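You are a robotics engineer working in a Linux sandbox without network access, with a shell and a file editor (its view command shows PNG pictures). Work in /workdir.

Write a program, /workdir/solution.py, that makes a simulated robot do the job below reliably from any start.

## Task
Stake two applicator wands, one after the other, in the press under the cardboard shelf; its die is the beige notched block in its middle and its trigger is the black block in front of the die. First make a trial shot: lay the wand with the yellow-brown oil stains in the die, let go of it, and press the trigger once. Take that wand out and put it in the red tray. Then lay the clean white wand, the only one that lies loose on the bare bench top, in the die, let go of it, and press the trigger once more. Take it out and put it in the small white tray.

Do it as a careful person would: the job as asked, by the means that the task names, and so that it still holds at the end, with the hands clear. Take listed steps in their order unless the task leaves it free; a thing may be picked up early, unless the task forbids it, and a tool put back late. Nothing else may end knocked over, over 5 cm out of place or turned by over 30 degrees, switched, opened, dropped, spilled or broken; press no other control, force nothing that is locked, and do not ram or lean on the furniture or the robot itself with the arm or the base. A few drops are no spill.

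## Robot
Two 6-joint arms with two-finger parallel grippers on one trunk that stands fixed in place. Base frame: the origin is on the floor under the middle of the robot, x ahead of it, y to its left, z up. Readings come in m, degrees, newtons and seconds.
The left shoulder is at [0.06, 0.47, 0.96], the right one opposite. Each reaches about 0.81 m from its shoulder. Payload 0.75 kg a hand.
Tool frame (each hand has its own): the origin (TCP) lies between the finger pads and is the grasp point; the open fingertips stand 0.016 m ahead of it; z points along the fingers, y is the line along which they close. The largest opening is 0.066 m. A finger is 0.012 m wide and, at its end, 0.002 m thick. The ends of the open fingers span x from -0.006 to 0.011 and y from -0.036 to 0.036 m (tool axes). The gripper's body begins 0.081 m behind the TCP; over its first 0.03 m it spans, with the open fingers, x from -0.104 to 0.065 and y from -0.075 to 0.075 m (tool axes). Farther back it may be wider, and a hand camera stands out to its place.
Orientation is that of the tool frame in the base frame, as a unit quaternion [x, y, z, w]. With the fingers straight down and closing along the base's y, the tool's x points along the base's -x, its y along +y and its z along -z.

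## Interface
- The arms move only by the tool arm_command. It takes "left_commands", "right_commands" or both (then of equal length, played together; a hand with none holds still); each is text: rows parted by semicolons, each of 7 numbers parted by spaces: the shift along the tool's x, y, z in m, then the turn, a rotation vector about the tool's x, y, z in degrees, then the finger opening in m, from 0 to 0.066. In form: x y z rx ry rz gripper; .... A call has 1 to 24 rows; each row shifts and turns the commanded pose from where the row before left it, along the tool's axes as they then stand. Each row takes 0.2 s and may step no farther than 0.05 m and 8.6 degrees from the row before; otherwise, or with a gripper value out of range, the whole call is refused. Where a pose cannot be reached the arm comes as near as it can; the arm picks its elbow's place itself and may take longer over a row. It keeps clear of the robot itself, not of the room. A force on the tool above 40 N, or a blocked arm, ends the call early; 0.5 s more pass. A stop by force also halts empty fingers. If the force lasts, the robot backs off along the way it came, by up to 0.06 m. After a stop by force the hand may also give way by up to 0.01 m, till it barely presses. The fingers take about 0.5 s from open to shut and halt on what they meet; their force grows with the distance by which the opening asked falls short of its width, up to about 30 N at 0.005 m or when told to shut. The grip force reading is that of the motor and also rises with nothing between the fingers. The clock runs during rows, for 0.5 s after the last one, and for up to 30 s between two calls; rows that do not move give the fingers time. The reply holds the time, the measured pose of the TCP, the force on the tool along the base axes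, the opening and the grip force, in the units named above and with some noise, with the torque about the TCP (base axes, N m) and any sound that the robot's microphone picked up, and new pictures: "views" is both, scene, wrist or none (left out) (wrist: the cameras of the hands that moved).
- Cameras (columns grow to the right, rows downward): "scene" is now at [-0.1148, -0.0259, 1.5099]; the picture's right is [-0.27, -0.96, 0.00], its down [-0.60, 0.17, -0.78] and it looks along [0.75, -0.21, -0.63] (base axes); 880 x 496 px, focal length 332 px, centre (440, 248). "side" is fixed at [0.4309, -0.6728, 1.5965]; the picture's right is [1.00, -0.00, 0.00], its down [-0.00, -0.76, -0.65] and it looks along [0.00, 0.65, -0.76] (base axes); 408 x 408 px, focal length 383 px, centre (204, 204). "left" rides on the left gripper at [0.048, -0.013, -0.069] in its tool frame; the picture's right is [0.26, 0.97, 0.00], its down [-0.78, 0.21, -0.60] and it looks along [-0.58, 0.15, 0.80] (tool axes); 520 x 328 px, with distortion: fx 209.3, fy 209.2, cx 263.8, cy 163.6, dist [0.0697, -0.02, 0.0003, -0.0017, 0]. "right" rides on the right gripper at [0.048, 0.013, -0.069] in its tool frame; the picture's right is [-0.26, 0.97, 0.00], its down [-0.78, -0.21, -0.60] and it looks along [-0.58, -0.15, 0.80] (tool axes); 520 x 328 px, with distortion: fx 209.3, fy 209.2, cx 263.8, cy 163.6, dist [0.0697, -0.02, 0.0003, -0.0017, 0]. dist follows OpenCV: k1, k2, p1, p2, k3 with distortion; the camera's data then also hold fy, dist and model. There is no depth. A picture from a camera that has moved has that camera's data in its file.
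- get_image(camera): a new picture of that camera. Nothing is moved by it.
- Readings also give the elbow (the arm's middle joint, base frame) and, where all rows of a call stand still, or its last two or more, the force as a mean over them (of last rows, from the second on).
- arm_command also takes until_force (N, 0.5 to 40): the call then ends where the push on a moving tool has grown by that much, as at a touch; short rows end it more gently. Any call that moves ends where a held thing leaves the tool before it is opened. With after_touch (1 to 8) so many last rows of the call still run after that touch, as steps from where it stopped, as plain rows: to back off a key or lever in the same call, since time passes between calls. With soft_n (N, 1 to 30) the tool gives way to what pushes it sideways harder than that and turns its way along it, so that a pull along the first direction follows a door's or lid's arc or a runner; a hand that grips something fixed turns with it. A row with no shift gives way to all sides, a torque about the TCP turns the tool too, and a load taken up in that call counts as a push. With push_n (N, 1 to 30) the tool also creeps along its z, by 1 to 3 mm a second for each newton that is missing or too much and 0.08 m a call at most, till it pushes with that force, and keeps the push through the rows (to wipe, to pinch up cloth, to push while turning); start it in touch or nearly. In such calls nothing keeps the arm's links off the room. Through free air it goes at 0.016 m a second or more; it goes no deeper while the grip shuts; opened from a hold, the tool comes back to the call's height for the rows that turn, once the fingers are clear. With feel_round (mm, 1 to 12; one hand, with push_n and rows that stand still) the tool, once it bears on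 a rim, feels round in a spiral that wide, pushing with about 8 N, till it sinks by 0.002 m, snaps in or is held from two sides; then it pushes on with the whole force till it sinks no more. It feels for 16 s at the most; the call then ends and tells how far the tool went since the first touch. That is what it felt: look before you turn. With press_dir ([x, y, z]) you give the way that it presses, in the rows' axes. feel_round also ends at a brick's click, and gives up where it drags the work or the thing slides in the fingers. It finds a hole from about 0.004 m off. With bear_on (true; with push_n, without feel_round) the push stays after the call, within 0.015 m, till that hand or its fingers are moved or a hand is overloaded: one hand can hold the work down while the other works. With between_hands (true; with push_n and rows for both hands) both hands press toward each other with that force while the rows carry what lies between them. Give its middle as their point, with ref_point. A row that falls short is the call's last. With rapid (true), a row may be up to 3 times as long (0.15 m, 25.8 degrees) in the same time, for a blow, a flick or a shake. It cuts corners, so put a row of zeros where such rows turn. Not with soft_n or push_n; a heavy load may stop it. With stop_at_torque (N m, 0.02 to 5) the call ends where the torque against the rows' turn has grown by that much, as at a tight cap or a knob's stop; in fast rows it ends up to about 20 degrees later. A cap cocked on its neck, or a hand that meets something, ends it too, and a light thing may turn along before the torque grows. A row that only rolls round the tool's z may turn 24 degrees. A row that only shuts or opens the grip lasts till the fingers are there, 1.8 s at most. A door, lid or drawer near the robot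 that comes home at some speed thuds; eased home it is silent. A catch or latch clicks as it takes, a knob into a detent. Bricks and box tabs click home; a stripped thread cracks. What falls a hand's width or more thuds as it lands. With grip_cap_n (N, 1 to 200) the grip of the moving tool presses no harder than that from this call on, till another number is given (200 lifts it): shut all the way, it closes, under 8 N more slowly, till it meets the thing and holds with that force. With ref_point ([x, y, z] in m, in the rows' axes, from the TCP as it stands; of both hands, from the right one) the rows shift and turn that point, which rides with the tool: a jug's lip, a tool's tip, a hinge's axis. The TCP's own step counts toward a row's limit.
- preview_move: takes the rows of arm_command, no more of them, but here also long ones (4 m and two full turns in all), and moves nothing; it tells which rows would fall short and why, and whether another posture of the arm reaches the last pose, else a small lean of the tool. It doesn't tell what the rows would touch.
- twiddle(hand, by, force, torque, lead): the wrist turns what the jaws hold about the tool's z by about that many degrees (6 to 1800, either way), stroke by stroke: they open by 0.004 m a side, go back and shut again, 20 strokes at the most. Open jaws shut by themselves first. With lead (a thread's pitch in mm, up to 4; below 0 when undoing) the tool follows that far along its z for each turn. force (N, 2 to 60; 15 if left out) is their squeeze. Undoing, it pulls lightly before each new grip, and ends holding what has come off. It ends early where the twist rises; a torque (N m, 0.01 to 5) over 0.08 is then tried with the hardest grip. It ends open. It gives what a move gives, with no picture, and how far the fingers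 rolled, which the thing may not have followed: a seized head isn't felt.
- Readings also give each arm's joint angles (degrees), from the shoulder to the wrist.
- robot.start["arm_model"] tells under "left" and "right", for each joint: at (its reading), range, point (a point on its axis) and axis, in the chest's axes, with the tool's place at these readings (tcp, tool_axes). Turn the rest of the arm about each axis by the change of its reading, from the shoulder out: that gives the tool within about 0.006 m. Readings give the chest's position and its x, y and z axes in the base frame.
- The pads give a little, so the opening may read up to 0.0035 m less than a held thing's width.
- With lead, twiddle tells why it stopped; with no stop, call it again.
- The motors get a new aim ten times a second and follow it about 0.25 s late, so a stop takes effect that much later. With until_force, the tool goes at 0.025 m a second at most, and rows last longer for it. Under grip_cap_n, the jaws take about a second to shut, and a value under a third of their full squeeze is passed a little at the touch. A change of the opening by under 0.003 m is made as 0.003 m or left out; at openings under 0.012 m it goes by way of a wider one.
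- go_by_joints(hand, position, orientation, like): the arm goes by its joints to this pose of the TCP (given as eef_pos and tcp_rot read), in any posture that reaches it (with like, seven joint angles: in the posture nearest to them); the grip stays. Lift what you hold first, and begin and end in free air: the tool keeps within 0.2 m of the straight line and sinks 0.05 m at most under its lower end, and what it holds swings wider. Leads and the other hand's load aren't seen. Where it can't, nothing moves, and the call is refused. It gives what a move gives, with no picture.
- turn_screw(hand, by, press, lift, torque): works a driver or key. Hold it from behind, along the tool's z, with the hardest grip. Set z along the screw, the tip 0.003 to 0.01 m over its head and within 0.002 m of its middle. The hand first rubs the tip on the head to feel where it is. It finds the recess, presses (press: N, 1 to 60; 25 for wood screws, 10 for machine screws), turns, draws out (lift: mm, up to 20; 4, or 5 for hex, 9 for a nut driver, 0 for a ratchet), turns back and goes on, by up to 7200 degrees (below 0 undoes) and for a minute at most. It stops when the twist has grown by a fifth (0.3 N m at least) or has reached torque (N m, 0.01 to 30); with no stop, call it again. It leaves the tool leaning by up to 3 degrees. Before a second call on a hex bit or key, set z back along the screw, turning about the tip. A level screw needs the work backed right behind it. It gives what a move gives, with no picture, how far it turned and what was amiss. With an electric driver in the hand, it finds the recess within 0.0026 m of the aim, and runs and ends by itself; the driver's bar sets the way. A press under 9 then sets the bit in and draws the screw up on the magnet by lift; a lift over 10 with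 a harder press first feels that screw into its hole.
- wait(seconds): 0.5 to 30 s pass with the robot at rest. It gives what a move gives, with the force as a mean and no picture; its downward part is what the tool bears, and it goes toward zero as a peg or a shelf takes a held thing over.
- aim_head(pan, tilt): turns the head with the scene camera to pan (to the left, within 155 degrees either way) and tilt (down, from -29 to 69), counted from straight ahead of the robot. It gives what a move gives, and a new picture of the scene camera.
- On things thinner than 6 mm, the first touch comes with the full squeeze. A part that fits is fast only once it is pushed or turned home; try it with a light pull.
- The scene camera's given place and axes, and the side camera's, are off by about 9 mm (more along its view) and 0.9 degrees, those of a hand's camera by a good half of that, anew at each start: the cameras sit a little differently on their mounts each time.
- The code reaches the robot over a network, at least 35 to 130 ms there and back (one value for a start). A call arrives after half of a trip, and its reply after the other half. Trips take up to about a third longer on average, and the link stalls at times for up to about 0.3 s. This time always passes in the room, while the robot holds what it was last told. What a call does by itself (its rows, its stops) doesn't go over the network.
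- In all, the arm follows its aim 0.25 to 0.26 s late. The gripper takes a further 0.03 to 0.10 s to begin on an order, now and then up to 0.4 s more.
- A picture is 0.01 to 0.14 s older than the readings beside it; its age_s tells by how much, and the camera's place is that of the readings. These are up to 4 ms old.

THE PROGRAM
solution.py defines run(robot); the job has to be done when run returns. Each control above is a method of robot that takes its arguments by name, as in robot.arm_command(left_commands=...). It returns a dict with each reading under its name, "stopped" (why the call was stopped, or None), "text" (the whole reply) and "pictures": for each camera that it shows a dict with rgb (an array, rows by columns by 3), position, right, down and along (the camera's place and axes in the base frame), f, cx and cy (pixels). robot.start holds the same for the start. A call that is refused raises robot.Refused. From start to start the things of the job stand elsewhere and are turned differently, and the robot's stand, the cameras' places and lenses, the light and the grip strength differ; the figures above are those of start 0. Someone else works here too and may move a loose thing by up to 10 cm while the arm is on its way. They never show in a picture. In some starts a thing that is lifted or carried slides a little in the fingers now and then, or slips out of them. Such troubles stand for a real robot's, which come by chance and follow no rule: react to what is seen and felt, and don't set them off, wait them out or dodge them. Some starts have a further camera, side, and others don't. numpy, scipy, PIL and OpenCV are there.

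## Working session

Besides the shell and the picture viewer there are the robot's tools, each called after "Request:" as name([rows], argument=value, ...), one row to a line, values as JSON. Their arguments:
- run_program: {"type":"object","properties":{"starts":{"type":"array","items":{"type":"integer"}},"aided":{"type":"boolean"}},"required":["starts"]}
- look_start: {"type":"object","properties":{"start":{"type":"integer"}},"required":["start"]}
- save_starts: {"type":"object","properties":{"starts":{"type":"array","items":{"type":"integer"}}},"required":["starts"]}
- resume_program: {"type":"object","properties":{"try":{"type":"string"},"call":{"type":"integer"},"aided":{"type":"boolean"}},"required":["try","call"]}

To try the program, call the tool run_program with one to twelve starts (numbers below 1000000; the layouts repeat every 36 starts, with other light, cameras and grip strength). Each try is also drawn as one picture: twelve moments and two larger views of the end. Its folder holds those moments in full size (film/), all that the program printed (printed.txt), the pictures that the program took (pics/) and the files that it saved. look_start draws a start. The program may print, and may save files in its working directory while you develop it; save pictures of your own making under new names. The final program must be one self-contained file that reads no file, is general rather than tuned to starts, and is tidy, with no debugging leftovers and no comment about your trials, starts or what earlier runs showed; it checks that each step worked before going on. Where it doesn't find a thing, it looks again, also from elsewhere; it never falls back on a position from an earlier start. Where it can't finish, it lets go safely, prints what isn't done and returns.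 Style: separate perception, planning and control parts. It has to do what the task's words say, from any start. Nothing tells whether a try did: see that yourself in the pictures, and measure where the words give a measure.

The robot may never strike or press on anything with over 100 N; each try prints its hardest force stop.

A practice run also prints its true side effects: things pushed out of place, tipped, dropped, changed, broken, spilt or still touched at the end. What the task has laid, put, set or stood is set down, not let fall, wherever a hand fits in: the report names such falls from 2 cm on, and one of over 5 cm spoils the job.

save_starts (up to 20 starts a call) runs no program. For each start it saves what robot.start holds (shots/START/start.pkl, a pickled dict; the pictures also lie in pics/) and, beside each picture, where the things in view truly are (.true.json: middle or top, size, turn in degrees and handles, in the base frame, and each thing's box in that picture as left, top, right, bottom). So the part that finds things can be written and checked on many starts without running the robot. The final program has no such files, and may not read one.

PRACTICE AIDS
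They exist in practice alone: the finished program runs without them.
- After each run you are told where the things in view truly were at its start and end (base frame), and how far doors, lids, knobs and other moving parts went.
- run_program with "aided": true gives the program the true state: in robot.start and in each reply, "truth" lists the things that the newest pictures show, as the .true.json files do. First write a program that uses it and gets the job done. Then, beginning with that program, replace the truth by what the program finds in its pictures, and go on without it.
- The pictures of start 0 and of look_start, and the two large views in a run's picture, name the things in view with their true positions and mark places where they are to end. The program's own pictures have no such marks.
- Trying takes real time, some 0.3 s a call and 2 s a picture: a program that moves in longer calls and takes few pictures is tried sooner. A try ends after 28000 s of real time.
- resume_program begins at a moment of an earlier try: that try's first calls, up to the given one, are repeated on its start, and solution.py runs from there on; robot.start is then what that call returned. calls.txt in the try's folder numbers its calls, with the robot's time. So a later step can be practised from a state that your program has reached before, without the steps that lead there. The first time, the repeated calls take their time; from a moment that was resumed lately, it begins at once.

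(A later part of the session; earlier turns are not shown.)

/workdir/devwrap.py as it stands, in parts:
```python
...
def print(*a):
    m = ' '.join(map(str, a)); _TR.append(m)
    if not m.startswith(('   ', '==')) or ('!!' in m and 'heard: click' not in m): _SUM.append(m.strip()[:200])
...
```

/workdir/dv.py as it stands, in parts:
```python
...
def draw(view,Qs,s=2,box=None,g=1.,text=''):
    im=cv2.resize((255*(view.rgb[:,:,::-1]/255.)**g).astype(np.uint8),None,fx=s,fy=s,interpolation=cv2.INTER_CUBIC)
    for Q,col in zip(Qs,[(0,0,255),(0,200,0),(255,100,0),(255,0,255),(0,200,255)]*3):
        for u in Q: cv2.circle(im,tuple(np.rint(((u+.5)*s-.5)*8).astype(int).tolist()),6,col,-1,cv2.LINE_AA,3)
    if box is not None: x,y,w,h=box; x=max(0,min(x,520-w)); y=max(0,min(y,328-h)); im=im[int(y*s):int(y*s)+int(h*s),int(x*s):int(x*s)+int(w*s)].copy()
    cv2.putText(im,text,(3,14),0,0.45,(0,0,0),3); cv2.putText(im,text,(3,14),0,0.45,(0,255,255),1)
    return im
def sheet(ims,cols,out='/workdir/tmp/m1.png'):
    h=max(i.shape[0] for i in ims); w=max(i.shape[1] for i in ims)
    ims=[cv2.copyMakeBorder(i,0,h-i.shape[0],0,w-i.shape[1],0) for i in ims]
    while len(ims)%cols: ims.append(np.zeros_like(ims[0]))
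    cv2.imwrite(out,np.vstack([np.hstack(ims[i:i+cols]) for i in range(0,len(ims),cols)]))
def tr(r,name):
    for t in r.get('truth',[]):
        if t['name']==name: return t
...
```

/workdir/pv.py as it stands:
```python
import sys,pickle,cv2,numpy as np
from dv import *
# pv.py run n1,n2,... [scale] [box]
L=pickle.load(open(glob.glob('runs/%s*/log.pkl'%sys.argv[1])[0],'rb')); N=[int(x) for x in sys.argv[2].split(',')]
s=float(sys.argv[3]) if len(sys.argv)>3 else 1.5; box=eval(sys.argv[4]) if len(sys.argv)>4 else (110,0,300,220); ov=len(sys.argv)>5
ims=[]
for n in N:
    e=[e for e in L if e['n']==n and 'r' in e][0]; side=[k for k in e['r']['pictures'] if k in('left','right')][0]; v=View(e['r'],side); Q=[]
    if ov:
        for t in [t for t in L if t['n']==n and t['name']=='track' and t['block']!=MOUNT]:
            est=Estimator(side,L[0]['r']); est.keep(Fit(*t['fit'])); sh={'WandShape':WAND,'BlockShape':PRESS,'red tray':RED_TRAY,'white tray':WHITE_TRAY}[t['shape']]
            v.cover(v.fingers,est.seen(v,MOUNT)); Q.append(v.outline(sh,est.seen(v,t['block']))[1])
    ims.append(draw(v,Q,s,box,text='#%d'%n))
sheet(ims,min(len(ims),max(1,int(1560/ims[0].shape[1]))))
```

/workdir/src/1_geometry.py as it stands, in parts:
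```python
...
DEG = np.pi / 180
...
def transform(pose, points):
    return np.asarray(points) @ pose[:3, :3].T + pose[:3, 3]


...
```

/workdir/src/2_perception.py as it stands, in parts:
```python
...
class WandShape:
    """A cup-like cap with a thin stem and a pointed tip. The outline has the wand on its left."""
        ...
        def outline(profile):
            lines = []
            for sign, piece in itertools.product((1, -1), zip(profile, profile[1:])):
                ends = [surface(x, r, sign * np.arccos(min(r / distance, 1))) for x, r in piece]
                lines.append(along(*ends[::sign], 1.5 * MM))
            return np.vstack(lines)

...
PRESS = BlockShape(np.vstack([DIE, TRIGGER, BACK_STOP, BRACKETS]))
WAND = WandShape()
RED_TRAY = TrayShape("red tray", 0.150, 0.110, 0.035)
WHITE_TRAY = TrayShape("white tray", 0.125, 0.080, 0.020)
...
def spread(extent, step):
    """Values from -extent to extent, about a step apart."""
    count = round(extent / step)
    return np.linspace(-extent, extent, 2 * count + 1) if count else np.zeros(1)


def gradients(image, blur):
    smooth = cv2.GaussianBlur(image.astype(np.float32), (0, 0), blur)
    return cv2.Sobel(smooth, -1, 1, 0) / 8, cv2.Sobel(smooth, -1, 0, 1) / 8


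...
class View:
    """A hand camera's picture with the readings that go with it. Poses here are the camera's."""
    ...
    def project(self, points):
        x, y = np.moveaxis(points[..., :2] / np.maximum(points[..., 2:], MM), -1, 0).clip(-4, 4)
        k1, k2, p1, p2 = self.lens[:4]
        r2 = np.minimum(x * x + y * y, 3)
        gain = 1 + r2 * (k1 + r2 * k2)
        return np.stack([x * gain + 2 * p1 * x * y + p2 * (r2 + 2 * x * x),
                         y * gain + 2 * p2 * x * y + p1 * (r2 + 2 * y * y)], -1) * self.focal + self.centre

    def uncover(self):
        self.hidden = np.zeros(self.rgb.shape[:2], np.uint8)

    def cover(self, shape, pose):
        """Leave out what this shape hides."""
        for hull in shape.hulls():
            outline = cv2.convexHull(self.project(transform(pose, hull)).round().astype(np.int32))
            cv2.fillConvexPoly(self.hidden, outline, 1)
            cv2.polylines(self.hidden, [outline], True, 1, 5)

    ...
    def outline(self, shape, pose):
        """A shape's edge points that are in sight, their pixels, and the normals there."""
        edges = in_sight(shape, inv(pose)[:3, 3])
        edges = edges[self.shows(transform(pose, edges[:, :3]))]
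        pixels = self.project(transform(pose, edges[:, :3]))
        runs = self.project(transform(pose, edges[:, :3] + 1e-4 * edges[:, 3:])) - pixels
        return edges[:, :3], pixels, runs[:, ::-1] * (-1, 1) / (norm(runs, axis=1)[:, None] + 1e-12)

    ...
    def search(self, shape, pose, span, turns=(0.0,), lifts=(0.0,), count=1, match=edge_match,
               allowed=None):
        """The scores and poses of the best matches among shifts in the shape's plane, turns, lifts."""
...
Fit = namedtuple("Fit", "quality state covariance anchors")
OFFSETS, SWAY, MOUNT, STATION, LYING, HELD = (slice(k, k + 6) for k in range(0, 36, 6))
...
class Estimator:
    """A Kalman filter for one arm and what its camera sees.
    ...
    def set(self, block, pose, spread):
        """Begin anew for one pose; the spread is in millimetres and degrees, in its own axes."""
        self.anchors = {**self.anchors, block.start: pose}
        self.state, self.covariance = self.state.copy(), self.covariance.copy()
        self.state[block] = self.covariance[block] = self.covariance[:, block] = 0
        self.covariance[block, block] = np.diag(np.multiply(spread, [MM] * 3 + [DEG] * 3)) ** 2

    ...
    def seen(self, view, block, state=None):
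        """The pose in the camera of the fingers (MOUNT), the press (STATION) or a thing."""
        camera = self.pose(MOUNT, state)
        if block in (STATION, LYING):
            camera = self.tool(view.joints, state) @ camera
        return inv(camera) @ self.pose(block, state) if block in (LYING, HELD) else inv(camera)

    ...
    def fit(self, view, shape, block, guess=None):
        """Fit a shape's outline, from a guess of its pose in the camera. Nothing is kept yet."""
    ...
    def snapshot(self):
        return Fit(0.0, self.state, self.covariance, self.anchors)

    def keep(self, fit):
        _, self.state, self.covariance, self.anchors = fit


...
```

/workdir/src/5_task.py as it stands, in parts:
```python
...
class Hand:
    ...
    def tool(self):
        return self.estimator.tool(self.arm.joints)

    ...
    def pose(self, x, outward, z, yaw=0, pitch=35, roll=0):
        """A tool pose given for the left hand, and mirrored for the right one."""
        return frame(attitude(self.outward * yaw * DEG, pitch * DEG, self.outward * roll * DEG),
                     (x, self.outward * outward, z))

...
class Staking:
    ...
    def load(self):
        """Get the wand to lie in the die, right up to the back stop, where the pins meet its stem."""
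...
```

```bash
cd /workdir && cat > t18.py <<'E'
from dv import *
for f in sorted(glob.glob('runs/01[78]*/log.pkl')):
    L=pickle.load(open(f,'rb')); seen={}
    org=None
    for e in L:
        if 'r' not in e: continue
        for t in e['r'].get('truth',[]):
            if t['name']=='middle press die' and org is None: org=np.array(t['top'])-[0,0,.037]
    print(f,org)
    for e in L:
        if 'r' not in e: continue
        for t in e['r'].get('truth',[]):
            if t['name'] in sys.argv[1].split(','):
                c=tuple(((np.array(t.get('centre',t.get('top')))-org)*1000).round().astype(int).tolist()); k=(t['name'],c,t.get('yaw'),t.get('tilt'))
                if k not in seen: seen[k]=1; print('  ',e['n'],k,t.get('size'))
E
python3 t18.py "cardboard sheet,plastic bag" | head -40
```

```text
runs/017_start1/log.pkl [ 0.48 -0.04  0.75]
   1 ('plastic bag', (246, 54, 162), None, None) None
   4 ('cardboard sheet', (252, 31, 142), -90.0, 0) [0.592, 0.356, 0.007]
   5 ('cardboard sheet', (252, 33, 135), -91.0, 0) [0.596, 0.358, 0.007]
   5 ('cardboard sheet', (252, 35, 128), -90.0, 0) [0.6, 0.36, 0.007]
runs/018_start0/log.pkl [ 0.48 -0.04  0.75]
   4 ('cardboard sheet', (252, 31, 142), -90.0, 0) [0.592, 0.356, 0.007]
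   4 ('plastic bag', (246, 54, 162), None, None) None
   5 ('cardboard sheet', (252, 33, 135), -91.0, 0) [0.596, 0.358, 0.007]
   5 ('cardboard sheet', (252, 35, 128), -90.0, 0) [0.6, 0.36, 0.007]
runs/018_start11/log.pkl [ 0.54 -0.09  0.75]
   5 ('plastic bag', (246, 54, 162), None, None) None
   7 ('cardboard sheet', (252, 33, 135), -91.0, 0) [0.596, 0.358, 0.007]
   7 ('cardboard sheet', (252, 31, 142), -90.0, 0) [0.592, 0.356, 0.007]
   7 ('cardboard sheet', (252, 35, 128), -90.0, 0) [0.6, 0.36, 0.007]
runs/018_start2/log.pkl [ 0.54 -0.04  0.75]
   5 ('plastic bag', (246, 54, 162), None, None) None
   7 ('cardboard sheet', (252, 33, 135), -91.0, 0) [0.596, 0.358, 0.007]
   7 ('cardboard sheet', (252, 35, 128), -90.0, 0) [0.6, 0.36, 0.007]
   7 ('cardboard sheet', (252, 31, 142), -90.0, 0) [0.592, 0.356, 0.007]
runs/018_start3/log.pkl [0.54 0.01 0.75]
   5 ('plastic bag', (246, 54, 162), None, None) None
   5 ('cardboard sheet', (252, 31, 142), -90.0, 0) [0.592, 0.356, 0.007]
   5 ('cardboard sheet', (252, 33, 135), -90.0, 0) [0.596, 0.358, 0.007]
   5 ('cardboard sheet', (252, 35, 128), -90.0, 0) [0.6, 0.36, 0.007]
runs/018_start4/log.pkl [0.48 0.06 0.75]
   5 ('cardboard sheet', (252, 31, 142), -90.0, 0) [0.592, 0.356, 0.007]
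   5 ('plastic bag', (246, 54, 162), None, None) None
   5 ('cardboard sheet', (252, 33, 135), -90.0, 0) [0.596, 0.358, 0.007]
   5 ('cardboard sheet', (252, 35, 128), -90.0, 0) [0.6, 0.36, 0.007]
runs/018_start5/log.pkl [ 0.48 -0.04  0.75]
   0 ('plastic bag', (246, 54, 162), None, None) None
   4 ('cardboard sheet', (252, 31, 142), -90.0, 0) [0.592, 0.356, 0.007]
   5 ('cardboard sheet', (252, 33, 135), -91.0, 0) [0.596, 0.358, 0.007]
   7 ('cardboard sheet', (252, 35, 128), -90.0, 0) [0.6, 0.36, 0.007]
```

```bash
cd /workdir && sed -n '/left find_press/,/left lay_in_die/p' runs/018_start11/trace.txt | grep -v 'sink\|slide' | cut -c1-140; grep -h stained runs/018*/trace.txt | grep -v wand | tr '\n' ' '
```

```text
== left find_press #113
   #117 wide press q0.64
   #118 travel(1) ([-40.   0. 125.] y-0 p35 r-30) err [-1.4 -0.3  0.6] rot 0.4 e39
   #119 press q0.66 tool ([-43.7   1.4 122.4] y-0 p35 r-31)
   #120 travel(1) ([-30.  50. 105.] y0 p35 r-14) err [-2.9 -1.4  3.4] rot 0.4 e37
   #121 press q0.67 tool ([-31.6  48.7 108.2] y-0 p35 r-14)
== left find_tray #121
   #122 travel(1) ([ 40. 390. 200.] y15 p38 r0) err [-1.3  0.9 -6.4] rot 1.1 e82
   #123 tray q0.98 ([116.2 376.9   0.2] h0.2 d0.0)
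== left find_wand #123
   #124 travel(1) ([-40. 310. 130.] y5 p35 r0) err [ 1.5 -1.2  2.2] rot 0.6 e93
   #125 lying q0.91 ([ 29.9 313.1   8.7] h-160.6 d-0.2) true [ 10 309   9] err [ 4.3 -1.4 -0.2] tilt 90 intool [-16.8   0.3 141.5]
   stained False [0.11, 0.09]
== left take_loose #125
   #126 travel(1) ([  9.  348.1  78.7] y19 p30 r0) err [-3.5 -1.   1.1] rot 0.8 e83
   #127 lying q0.93 ([ 28.8 312.4   9.4] h-160.6 d-1.1) true [ 10 309   9] err [ 3.2 -2.   0.7] tilt 90 intool [-26.   39.6  67. ]
   #128 travel(1) ([ 22.3 310.4  63.7] y19 p30 r0) err [-1.5 -1.4  0.8] rot 1.1 e73
   #129 lying q0.93 ([ 27.9 312.5   9.3] h-161.0 d-1.9) true [ 10 309   9] err [ 2.3 -1.8  0.8] tilt 90 intool [-20.9  -2.4  52.7]
   #131 lying q0.82 ([ 27.7 312.8   9. ] h-160.6 d-0.0) true [ 10 309   9] err [ 2.1 -1.7  0. ] tilt 90 intool [-8.6 -3.7 33.2]
   #134 lying q0.65 ([ 27.6 312.9   9. ] h-160.7 d-0.0) true [ 10 309   9] err [ 2.1 -1.6  0. ] tilt 90 intool [-1.   0.5 21.1]
   #137 lying q0.55 ([ 27.6 312.9   9. ] h-160.6 d-0.0) true [ 10 309   9] err [ 2.1 -1.5  0. ] tilt 90 intool [ 3.5 -0.7 11.3]
   #138 fingers -> 17.2 force 10.3
   #140 held q0.57 ([ 26.6 311.2  52.3] h-160.2 d-0.4) true [  9 307  52] err [ 2.1 -1.4  0.4] tilt 90 intool [ 2.9 -0.2 10.9]
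== left put_down #140
   #142 travel(2) ([-21.1 317.8  69.8] y-151 p10 r2) err [-0.7 -2.1  0.6] rot 0.8 e60
== left release #145
== left take_loose #148
   #150 travel(2) ([-52.1 346.3  78. ] y30 p35 r0) err [-0.8 -2.1  4.8] rot 1.0 e93
   #151 lying q0.86 ([-15.5 319.    8.8] h32.7 d-0.2) true [ -7 331   8] err [ 5.4 -3.1  0.9] tilt 96 intool [-26.4  39.2  73.5]
   #152 travel(1) ([-32.1 311.6  63. ] y30 p35 r0) err [-3.2 -2.7  1.3] rot 1.0 e83
   #153 lying q0.63 ([-16.  319.7   8.8] h32.5 d-0.6) true [ -7 331   8] err [ 5.  -2.4  0.9] tilt 96 intool [-13.6  -1.   58.9]
   #155 lying q0.77 ([-16.1 319.9   9. ] h31.5 d0.0) true [ -7 331   8] err [ 5.  -2.4  1. ] tilt 96 intool [-11.2  -2.9  34.2]
   #159 lying q0.68 ([-16.1 320.1   9. ] h31.5 d0.1) true [ -7 331   8] err [ 5.  -2.3  1. ] tilt 96 intool [-4.3 -0.3 20.2]
   #164 lying q0.65 ([-16.  320.1   9. ] h31.6 d0.1) true [ -7 331   8] err [ 5.  -2.3  1. ] tilt 96 intool [ 2.  -1.5 13.1]
   #165 fingers -> 17.5 force 10.8
   #167 held q0.74 ([-16.5 319.6  49.6] h32.4 d1.4) true [ -7 331  49] err [ 4.5 -2.6  0.2] tilt 95 intool [ 1.9  0.1 13. ]
== left lay_in_die #167
   stained False [0.02, 0.0]    stained True [0.14, 0.0]    stained False [0.0, 0.05]    stained True [0.2, 0.05]    stained False [0.11, 0.09]    stained False [0.12, 0.09]    stained False [-0.03, -0.04]    stained True [0.1, -0.04]    stained False [0.01, -0.01]    stained True [0.15, 0.03]    stained False [0.0, -0.03]    stained False [0.04, 0.01]    stained False [0.11, 0.03]    stained False [0.04, 0.04]    stained False [0.02, 0.04]    stained True [0.14, 0.04]    stained False [0.0, 0.01]    stained False [0.0, 0.01]    stained False [0.0, 0.01]    stained True [0.02, -0.09]    stained False [-0.02, -0.08]    stained False [-0.02, -0.08]    stained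 False [-0.02, -0.08]    stained False [-0.02, -0.08]    stained False [-0.02, -0.08] 
```

```bash
cd /workdir && python3 pv.py 018_start11 169,174,183,187 2.2 "(130,0,350,220)" ov
```

```text
(no output)
```

View /workdir/tmp/m1.png

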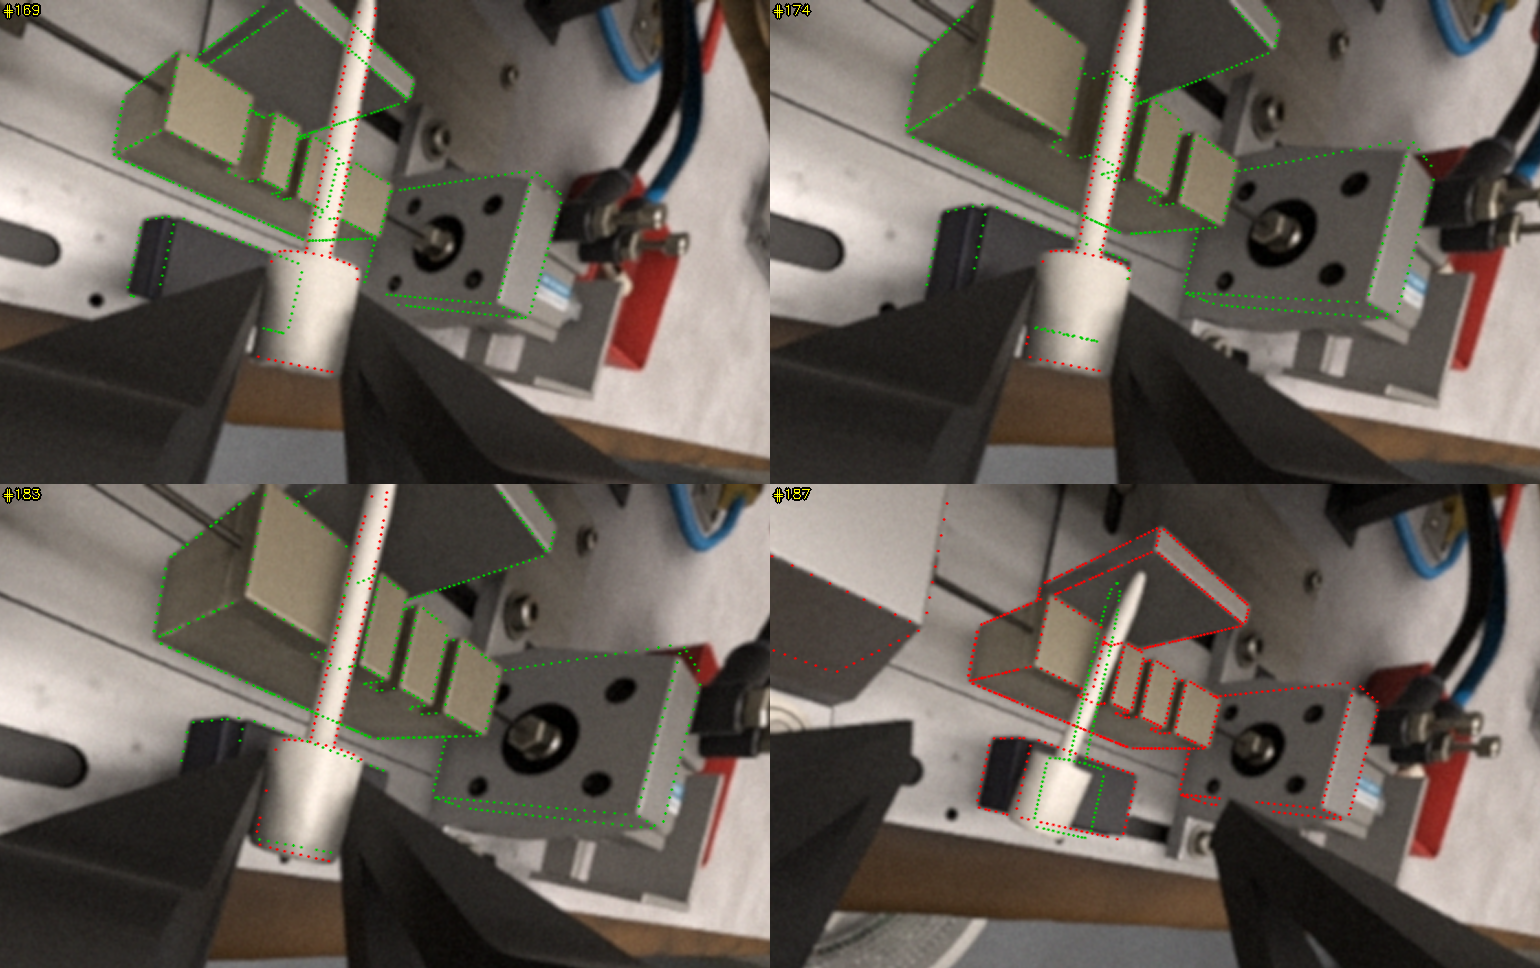

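```bash
cd /workdir && cat >> dv.py <<'E'
def logs(pat):
    for f in sorted(glob.glob('/workdir/runs/%s/log.pkl'%pat)):
        L=pickle.load(open(f,'rb')); org=None
        for e in L:
            for t in e.get('r',{}).get('truth',[]):
                if t['name']=='middle press die' and org is None: org=np.array(t['top'])-[0,0,.037]
        yield f.split('/')[-2],L,org,open(f.replace('log.pkl','trace.txt') if glob.glob(f.replace('log.pkl','trace.txt')) else f.replace('log.pkl','printed.txt')).read().split('\n')
def moment(L,n):
    """estimator and view just after take_in of picture n"""
    e=[e for e in L if e['n']==n and 'r' in e][0]; side=[k for k in e['r']['pictures'] if k in('left','right')][0]; v=View(e['r'],side)
    ts=[t for t in L if t['name']=='track' and t['side']==side and (t['n']<n or t['n']==n and t['block'] in(MOUNT,HELD))]
    est=Estimator(side,L[0]['r']); est.keep(Fit(*ts[-1]['fit'])); est.last_joints=v.joints
    v.cover(v.fingers,est.seen(v,MOUNT))
    if ts[-1]['holding'] and ts[-1]['n']==n: v.cover(WAND,est.seen(v,HELD))
    return est,v,e['r']
def wand_truth(r,side,org):
    t=tr(r,'oil-stained wand' if side=='right' else 'applicator wand')
    return None if t is None else (np.array(t['centre'])-org,t['yaw']-90,t['tilt']-90)
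def pics_after(T,key):
    """numbers of pictures within each section of the trace that begins with key"""
    import re; out=[]; cur=None
    for l in T:
        if l.startswith('=='): 
            cur=[] if key in l else None
            if cur is not None: out.append(cur)
        elif cur is not None:
            m=re.match(r'\s+#(\d+) (lying|tray|held|press)',l)
            if m and int(m.group(1)) not in cur: cur.append(int(m.group(1)))
    return out
E
cat > t19.py <<'E'
from dv import *
for name,L,org,T in logs('01[78]*'):
    for ns in pics_after(T,'take_loose'):
        if len(ns)<2: continue
        N=[];C=[];q=[]
        W0=None
        for n in ns[:3]:
            est,v,r=moment(L,n); t=[t for t in L if t['n']==n and t['name']=='track' and t['block']==LYING][0]
            if not N: base=est.snapshot()
            e2=Estimator(est.side,L[0]['r']); e2.keep(Fit(*t['fit'])); W=e2.pose(LYING)
            est.keep(base); est.set(LYING,W,(10,10,5,.1,6,10))
            f=max([est.fit(v,WAND,LYING,g) for g in [None]+[p for _,p in v.search(WAND,est.seen(v,LYING),(.008,.008),spread(4*DEG,2*DEG),match=wand_match)]],key=lambda f:f.quality)
            cam=est.tool(v.joints)@est.pose(MOUNT); S=est.seen(v,LYING,f.state); nrm=np.cross(S[:3,3],S[:3,0]); N.append(cam[:3,:3]@nrm/norm(nrm)); q.append(f.quality)
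        out=[]
        for a,b in ((0,1),(0,2)):
            if b<len(N): d=np.cross(N[a],N[b]); s=norm(d); d=d/s*np.sign(d@W[:3,0]); out.append('%5.1f (base %.0f)'%(-np.arcsin(d[2])/DEG,np.arcsin(s)/DEG))
        tw=wand_truth(r,est.side,org)
        print(name,est.side,ns[0],'true',tw and tw[2],*out,np.array(q))
E
python3 t19.py
```

```text
017_start1 right 16 true 0  -3.8 (base 14)  -3.4 (base 13) [0.6  0.63 0.72]
017_start1 right 39 true 6  11.1 (base 17)  15.7 (base 19) [0.71 0.61 0.71]
017_start1 left 127 true 0  -0.9 (base 14)  -0.6 (base 13) [0.94 0.96 0.96]
017_start1 left 152 true 6   7.3 (base 14)   8.8 (base 13) [0.87 0.77 0.83]
018_start0 right 16 true 0   0.4 (base 14)   3.5 (base 13) [0.69 0.67 0.76]
018_start0 right 38 true 6  10.4 (base 15)   7.0 (base 15) [0.66 0.62 0.78]
018_start0 left 131 true 0  -0.8 (base 15)   0.0 (base 15) [0.97 0.93 0.89]
018_start0 left 156 true 0  -0.9 (base 15)  -1.0 (base 13) [0.87 0.82 0.86]
018_start11 right 16 true 0   7.6 (base 14)   2.5 (base 15) [0.61 0.69 0.74]
018_start11 right 37 true 0  -2.2 (base 15)  -3.4 (base 14) [0.74 0.82 0.76]
018_start11 left 127 true 0  -2.3 (base 14)  -1.2 (base 14) [0.93 0.93 0.85]
018_start11 left 151 true 6   5.6 (base 14)   5.3 (base 14) [0.88 0.71 0.72]
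018_start2 right 16 true 0   9.2 (base 14)  10.2 (base 12) [0.65 0.59 0.69]
018_start2 right 38 true 6  13.5 (base 17)  12.3 (base 18) [0.67 0.66 0.72]
018_start2 left 129 true 0  -2.4 (base 15)  -2.9 (base 13) [0.91 0.86 0.86]
018_start2 left 152 true 0   0.7 (base 15)   0.5 (base 13) [0.86 0.79 0.85]
018_start3 right 16 true 0  10.2 (base 14)   6.5 (base 14) [0.68 0.72 0.59]
018_start3 right 40 true 0   6.5 (base 16)   6.6 (base 17) [0.84 0.64 0.6 ]
018_start3 left 132 true 0  -0.7 (base 15)  -0.3 (base 15) [0.9  0.97 0.9 ]
018_start3 left 157 true 6   3.9 (base 14)   4.7 (base 13) [0.84 0.79 0.76]
018_start4 right 32 true 0  -2.4 (base 13)  -0.7 (base 12) [0.68 0.57 0.8 ]
018_start4 right 55 true 6  -4.5 (base 13)   5.4 (base 15) [0.61 0.53 0.69]
018_start4 left 141 true 0  -1.4 (base 14)  -1.2 (base 14) [0.95 0.97 0.84]
018_start4 left 165 true 0  -2.6 (base 13)  -1.1 (base 13) [0.95 0.76 0.85]
018_start4 left 247 true -11 -11.6 (base 15) -13.0 (base 13) [0.87 0.8  0.75]
018_start4 left 279 true -11 -10.6 (base 14) -11.5 (base 13) [0.82 0.8  0.77]
018_start5 right 16 true 0   2.6 (base 14)   7.3 (base 14) [0.64 0.74 0.61]
018_start5 right 38 true 6  11.0 (base 16)  10.6 (base 18) [0.8 0.6 0.7]
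018_start5 left 131 true 0  -2.7 (base 13)  -3.6 (base 13) [0.91 0.99 0.96]
018_start5 left 155 true 6   7.0 (base 13)   6.5 (base 11) [0.86 0.79 0.97]
018_start5 left 236 true -17 -18.4 (base 14) -18.8 (base 13) [0.82 0.86 0.74]
018_start5 left 255 true -17 -18.3 (base 13) [0.86 0.86]
018_start5 left 265 true -17 -18.7 (base 13) -20.3 (base 13) [0.81 0.86 0.83]
018_start5 left 301 true -15 -14.6 (base 14) -15.5 (base 13) [0.85 0.83 0.81]
```

```bash
cd /workdir && cat > t20.py <<'E'
from dv import *
ims=[]
for spec in sys.argv[1:]:
    pat,ns=spec.split(':')
    for name,L,org,T in logs(pat):
        for n in map(int,ns.split(',')):
            est,v,r=moment(L,n); t=[t for t in L if t['n']==n and t['name']=='track' and t['block']==LYING][0]
            est.keep(Fit(*t['fit'])); S=est.seen(v,LYING); _,px,nr=v.outline(WAND,S); c=v.project(transform(S,[[.028,0,0]]))[0]
            box=(int(c[0]-75),int(c[1]-75),150,150)
            ims.append(draw(v,[],2.6,box,text='%s #%d'%(name,n))); ims.append(draw(v,[px],2.6,box))
sheet(ims,4)
E
python3 t20.py 018_start3:16,18 018_start2:16,18 018_start4:55,57
```

```text
(no output)
```

View /workdir/tmp/m1.png

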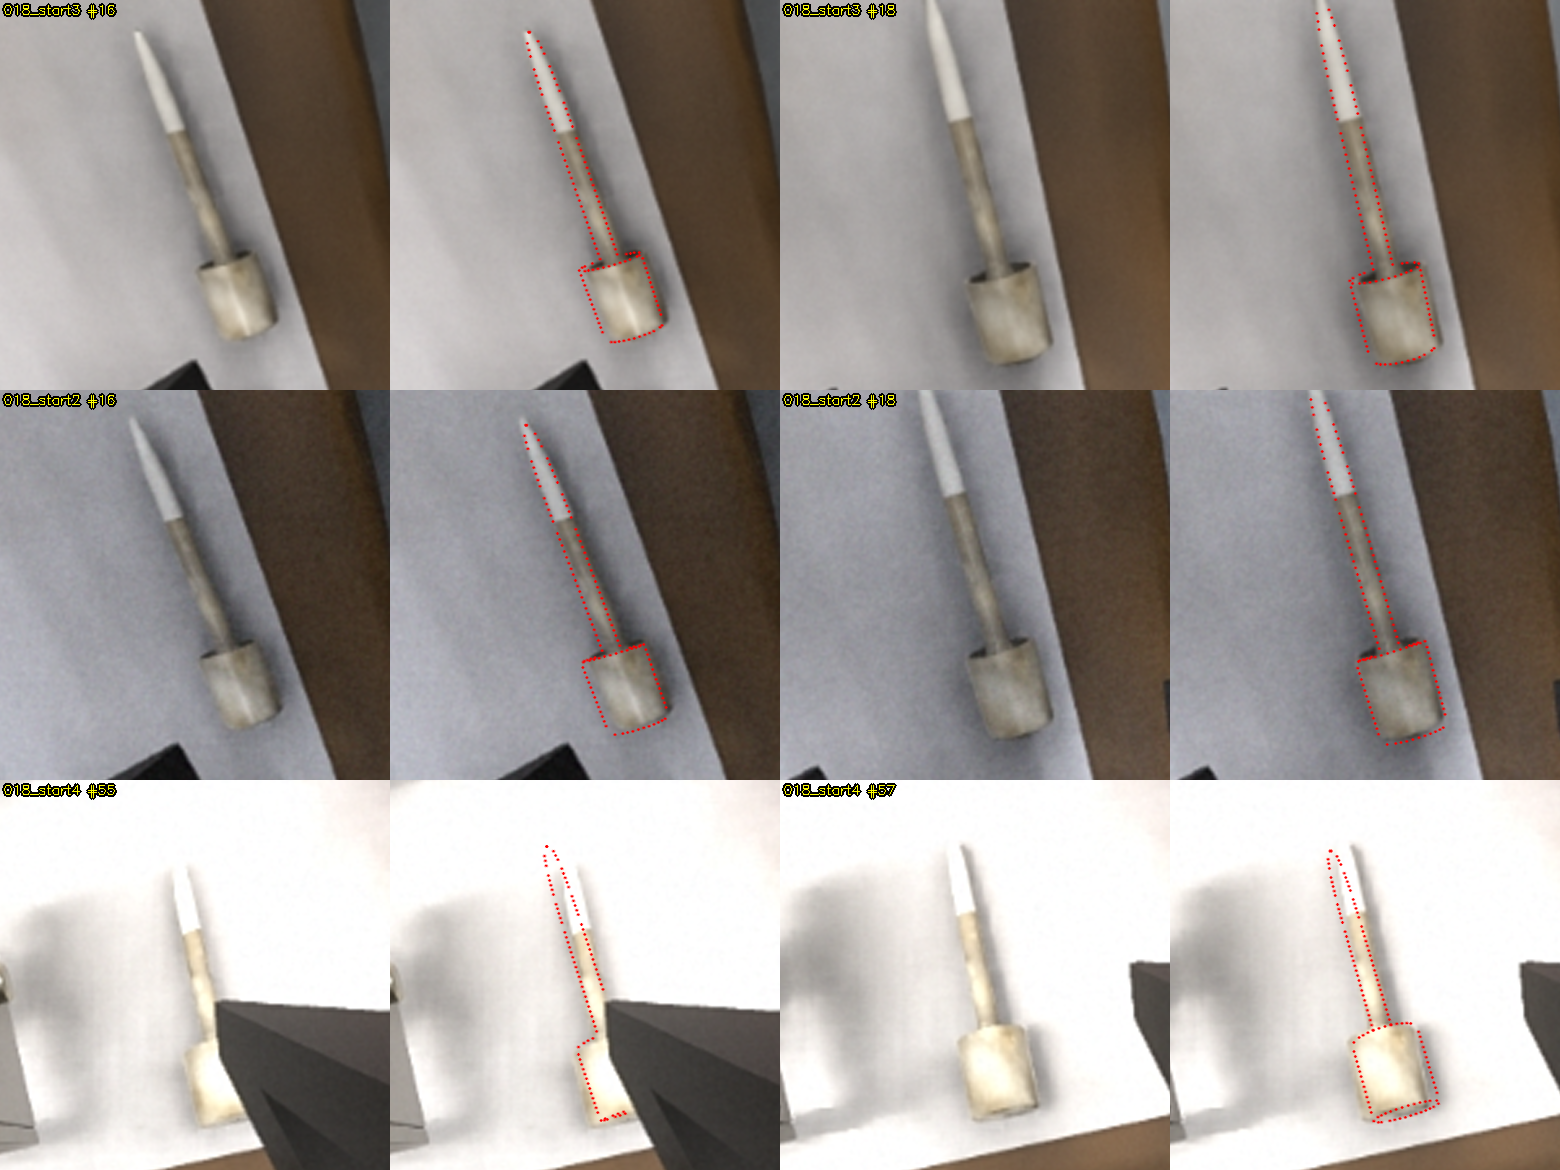

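```bash
cd /workdir && cat > t21.py <<'E'
from dv import *
data=[]
for name,L,org,T in logs('01[78]*'):
    for ns in pics_after(T,'take_loose'):
        if len(ns)<3: continue
        item=[]
        for n in ns[:3]:
            est,v,r=moment(L,n); t=[t for t in L if t['n']==n and t['name']=='track' and t['block']==LYING][0]
            e2=Estimator(est.side,L[0]['r']); e2.keep(Fit(*t['fit'])); item.append((est,v,e2.pose(LYING)))
        tw=wand_truth(r,est.side,org)
        if tw and tw[2]>=0: data.append((name,est.side,tw[2],item))
def trial(M,blur,contrast):
    WandShape.contrast=contrast; out={'left':[],'right':[]}; Q={'left':[],'right':[]}
    for name,side,dip,item in data:
        base=item[0][0].snapshot(); N=[]
        for est,v,W in item:
            v.slopes=gradients(v.rgb@np.array(M,float),blur); keep=est.snapshot()
            est.keep(base); est.set(LYING,W,(10,10,5,.1,6,10))
            f=max([est.fit(v,WAND,LYING,g) for g in [None]+[p for _,p in v.search(WAND,est.seen(v,LYING),(.008,.008),spread(4*DEG,2*DEG),match=wand_match)]],key=lambda f:f.quality)
            cam=est.tool(v.joints)@est.pose(MOUNT); S=est.seen(v,LYING,f.state); nrm=np.cross(S[:3,3],S[:3,0]); N.append(cam[:3,:3]@nrm/norm(nrm)); Q[side].append(f.quality); est.keep(keep)
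        for b in (1,2):
            d=np.cross(N[0],N[b]); d=d/norm(d)*np.sign(d@W[:3,0]); out[side].append(-np.arcsin(d[2])/DEG-dip)
    for s in out: e=np.array(out[s]); print('  ',s,'mean %.1f rms %.1f q %.2f min %.2f'%(e.mean(),np.sqrt((e**2).mean()),np.mean(Q[s]),np.min(Q[s])),e.round().astype(int))
if __name__=='__main__':
  for M,b,c in [(np.eye(3),.8,4),([[.33,1],[.34,0],[.33,-1]],.8,3),([[.33,2],[.34,0],[.33,-2]],.8,4),([[.33,1],[.34,.5],[.33,-1.5]],.8,3),([[.33,2],[.34,1],[.33,-3]],1.,4)]:
    print(np.array(M).T.tolist(),b,c); trial(M,b,c)
E
python3 t21.py
```

```text
[[1.0, 0.0, 0.0], [0.0, 1.0, 0.0], [0.0, 0.0, 1.0]] 0.8 4
   left mean -0.9 rms 1.6 q 0.88 min 0.71 [-1 -1  1  3 -1  0 -1 -1 -2 -1  0 -1 -2 -3  1  1 -1  0 -2 -1 -1 -1 -3 -1 -3 -4  1  0]
   right mean 3.2 rms 6.0 q 0.68 min 0.53 [ -4  -3   5  10   0   4   4   1   8   3  -2  -3   9  10   8   6  10   6   6   7  -2  -1 -10  -1   3   7   5   5]
[[0.33, 0.34, 0.33], [1.0, 0.0, -1.0]] 0.8 3
   left mean -0.7 rms 1.5 q 0.88 min 0.78 [-1 -1  2  3 -1  0 -1 -1 -2 -1 -1 -1 -2 -3  1  0 -1  0  0 -1 -1 -1  1 -1 -3 -3  1  0]
   right mean 1.1 rms 3.8 q 0.75 min 0.58 [-3 -4  0  0  1  2 -2  0  4  9 -2 -3  2  2  6  5  7  5  5  5 -4  0 -7  0  1  1  0  0]
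[[0.33, 0.34, 0.33], [2.0, 0.0, -2.0]] 0.8 4
   left mean -0.7 rms 1.6 q 0.89 min 0.78 [-1  0  2  2 -1  0 -2 -1 -2 -2  1  0 -2 -3  1  0 -1 -1 -2 -1 -1 -1  0 -1 -3 -3  1  1]
   right mean 1.2 rms 5.0 q 0.86 min 0.50 [ 0  1  0  0  1  0 -1 -1  0 -1 -2 -1  1  0  0  0  0 -1 -1  0  0  0 19 18  2  1 -1 -1]
[[0.33, 0.34, 0.33], [1.0, 0.5, -1.5]] 0.8 3
   left mean -0.8 rms 1.6 q 0.89 min 0.74 [-1  0  2  3 -1  0 -1 -1 -2 -2 -1  0 -2 -3  1  0 -1  0 -2 -1 -1 -1  0 -2 -3 -3  1  0]
   right mean 0.4 rms 2.1 q 0.79 min 0.66 [-2 -2  0  0 -1  1 -2  0 -1  3 -2 -2  3  2  0  1  5  4  3  4 -2  0 -1 -1  0  1  1  1]
[[0.33, 0.34, 0.33], [2.0, 1.0, -3.0]] 1.0 4
   left mean -0.7 rms 1.3 q 0.89 min 0.79 [-1  0 -1  0 -1  0 -2 -2 -2 -1  2  0 -1 -3  1  0 -1  0 -1  0 -1 -1  0 -1 -3 -3  0  0]
   right mean -0.1 rms 0.9 q 0.89 min 0.39 [ 0  0  0  0  1  0 -1 -1  0 -1 -2 -2  0  0  0  0  0  0 -1  0  0  0  2  2  1  0 -1 -1]
```

```bash
cd /workdir && cat > t22.py <<'E'
from t21 import *
for M,b,c in [([[.33,2],[.34,1],[.33,-3]],.8,4),([[.33,3],[.34,1.5],[.33,-4.5]],1.,5),([[.33,2],[.34,1],[.33,-3]],1.2,4),([[.33,1.5],[.34,1.5],[.33,-3]],1.,4),([[.5,2],[.5,1],[.5,-3]],1.,5)]:
    print(np.array(M).T.tolist(),b,c); trial(M,b,c)
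E
python3 t22.py | cut -c1-60
```

```text
[[0.33, 0.34, 0.33], [2.0, 1.0, -3.0]] 0.8 4
   left mean -0.8 rms 1.3 q 0.91 min 0.79 [-1  0  0  0 -1  0
   right mean 1.1 rms 5.1 q 0.89 min 0.41 [ 0  0  0  0  1  0
[[0.33, 0.34, 0.33], [3.0, 1.5, -4.5]] 1.0 5
   left mean -0.6 rms 1.3 q 0.91 min 0.78 [-1 -1  0  0 -1  0
   right mean -0.1 rms 0.8 q 0.92 min 0.36 [ 0  0  0  0  0  
[[0.33, 0.34, 0.33], [2.0, 1.0, -3.0]] 1.2 4
   left mean -0.7 rms 1.4 q 0.88 min 0.76 [ 0  0 -1  0  0  0
   right mean -0.3 rms 0.7 q 0.89 min 0.43 [ 0  0  0  0  0  
[[0.33, 0.34, 0.33], [1.5, 1.5, -3.0]] 1.0 4
   left mean -0.7 rms 1.3 q 0.89 min 0.79 [-1  0  0  0 -1  0
   right mean 1.1 rms 5.0 q 0.89 min 0.41 [ 0  0  0  0  1  0
[[0.5, 0.5, 0.5], [2.0, 1.0, -3.0]] 1.0 5
   left mean -0.8 rms 1.4 q 0.87 min 0.76 [-1  0 -1  0 -1  0
   right mean 1.3 rms 5.2 q 0.84 min 0.51 [ 1  1  0  0  0  0
```

```bash
cd /workdir && cat > t23.py <<'E'
from dv import *
SH={'WandShape':WAND,'BlockShape':PRESS,'red tray':RED_TRAY,'white tray':WHITE_TRAY}
items=[]
for name,L,org,T in logs('01[78]*'):
    for t in L:
        if t['name']=='track' and t['ok'] and (t['shape'] in('BlockShape','red tray','white tray','FingerShape') or t['block']==HELD) and (t['n']%3==0 or 'tray' in t['shape']):
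            est,v,r=moment(L,t['n']); est.keep(Fit(*t['fit']))
            if t['block'] in (HELD,MOUNT):
                v.uncover()
                if t['block']==HELD: v.cover(v.fingers,est.seen(v,MOUNT))
            items.append((t['shape']+('/'+est.side if t['block']==HELD else ''),SH.get(t['shape'],v.fingers),t['block'],est,v))
for M,b in [(np.eye(3),.8),([[.33,2],[.34,1],[.33,-3]],1.),([[.5,2],[.5,1],[.5,-3]],1.),([[.58,2],[.58,1],[.58,-3]],.8)]:
    Q={}
    for nm,sh,bl,est,v in items:
        v.slopes=gradients(v.rgb@np.array(M,float),b); Q.setdefault(nm,[]).append(est.fit(v,sh,bl).quality)
    print(np.array(M).T.tolist(),b,{k:(len(q),round(float(np.mean(q)),2),round(float(np.min(q)),2)) for k,q in Q.items()})
E
python3 t23.py
```

```text
[[1.0, 0.0, 0.0], [0.0, 1.0, 0.0], [0.0, 0.0, 1.0]] 0.8 {'FingerShape': (75, 0.91, 0.62), 'red tray': (22, 0.71, 0.49), 'WandShape/right': (22, 0.69, 0.54), 'BlockShape': (72, 0.64, 0.47), 'white tray': (23, 0.79, 0.37), 'WandShape/left': (39, 0.68, 0.47)}
[[0.33, 0.34, 0.33], [2.0, 1.0, -3.0]] 1.0 {'FingerShape': (75, 0.9, 0.59), 'red tray': (22, 0.62, 0.48), 'WandShape/right': (22, 0.67, 0.49), 'BlockShape': (72, 0.63, 0.44), 'white tray': (23, 0.76, 0.29), 'WandShape/left': (39, 0.67, 0.44)}
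[[0.5, 0.5, 0.5], [2.0, 1.0, -3.0]] 1.0 {'FingerShape': (75, 0.91, 0.6), 'red tray': (22, 0.64, 0.48), 'WandShape/right': (22, 0.67, 0.55), 'BlockShape': (72, 0.64, 0.46), 'white tray': (23, 0.77, 0.31), 'WandShape/left': (39, 0.68, 0.46)}
[[0.58, 0.58, 0.58], [2.0, 1.0, -3.0]] 0.8 {'FingerShape': (75, 0.92, 0.62), 'red tray': (22, 0.67, 0.49), 'WandShape/right': (22, 0.7, 0.56), 'BlockShape': (72, 0.66, 0.48), 'white tray': (23, 0.79, 0.31), 'WandShape/left': (39, 0.69, 0.48)}
```

```bash
cd /workdir && grep -h 'tray q0...  *(' runs/018_start[0235]/trace.txt | grep -v FAIL | cut -c1-70 | head -24; python3 pv.py 018_start2 12 1.5 "(0,0,520,328)" ov; cp tmp/m1.png tmp/a.png;  python3 pv.py 018_start0 12 1.5 "(0,0,520,328)" ov; cp tmp/m1.png tmp/b.png; python3 pv.py 018_start0 221,223 1.5 "(0,0,520,328)" ov; python3 - <<'E'
import cv2,numpy as np
r=lambda f: cv2.imread('/workdir/tmp/'+f)
cv2.imwrite('/workdir/tmp/m1.png',np.vstack([np.hstack([r('a.png'),r('b.png')]),r('m1.png')]))
E
```

```text
   #12 tray q0.77 ([ 111. -302.   -0.] h-20.9 d-0.0)
   #103 tray q0.78 ([ 108.3 -304.3    0.3] h-20.7 d-0.1)
   #107 tray q0.88 ([ 109.3 -305.4    0.2] h-20.9 d-0.1)
   #223 tray q0.40 ([ 12.2 387.1   0.5] h89.8 d-0.0)
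   #225 tray q0.50 ([  8.5 393.9   1.4] h90.0 d-0.0)
   #12 tray q0.53 ([ 113.6 -441.9   -0.4] h63.0 d0.1)
   #101 tray q0.54 ([ 112.5 -444.4   -0. ] h62.9 d-0.0)
   #105 tray q0.86 ([ 112.7 -444.6   -0.5] h62.9 d0.1)
   #125 tray q0.93 ([115.4 377.6   0.4] h0.2 d0.0)
   #253 tray q0.40 ([  9.6 338.9   0.1] h-88.1 d0.0)
   #261 tray q0.74 ([116.7 376.3   0.2] h-0.5 d0.2)
   #263 tray q0.98 ([116.2 378.9   0.7] h0.3 d0.1)
   #12 tray q0.47 ([ 123.3 -413.6    0.4] h82.2 d0.0)
   #104 tray q0.50 ([ 124.4 -415.    -0.5] h82.3 d-0.1)
   #108 tray q0.99 ([ 122.6 -415.5    0.1] h82.5 d0.0)
   #12 tray q0.56 ([  66.9 -399.    -0.3] h-83.4 d-0.0)
   #103 tray q0.63 ([  68.3 -398.2    0.1] h-83.2 d-0.1)
   #219 tray q0.41 ([311.8 209.1  -0.2] h7.3 d-0.0)
   #318 tray q0.40 ([ 17.1 364.2   0.2] h89.8 d-0.0)
   #320 tray q0.53 ([  6.8 369.1   0.9] h90.2 d0.0)
```

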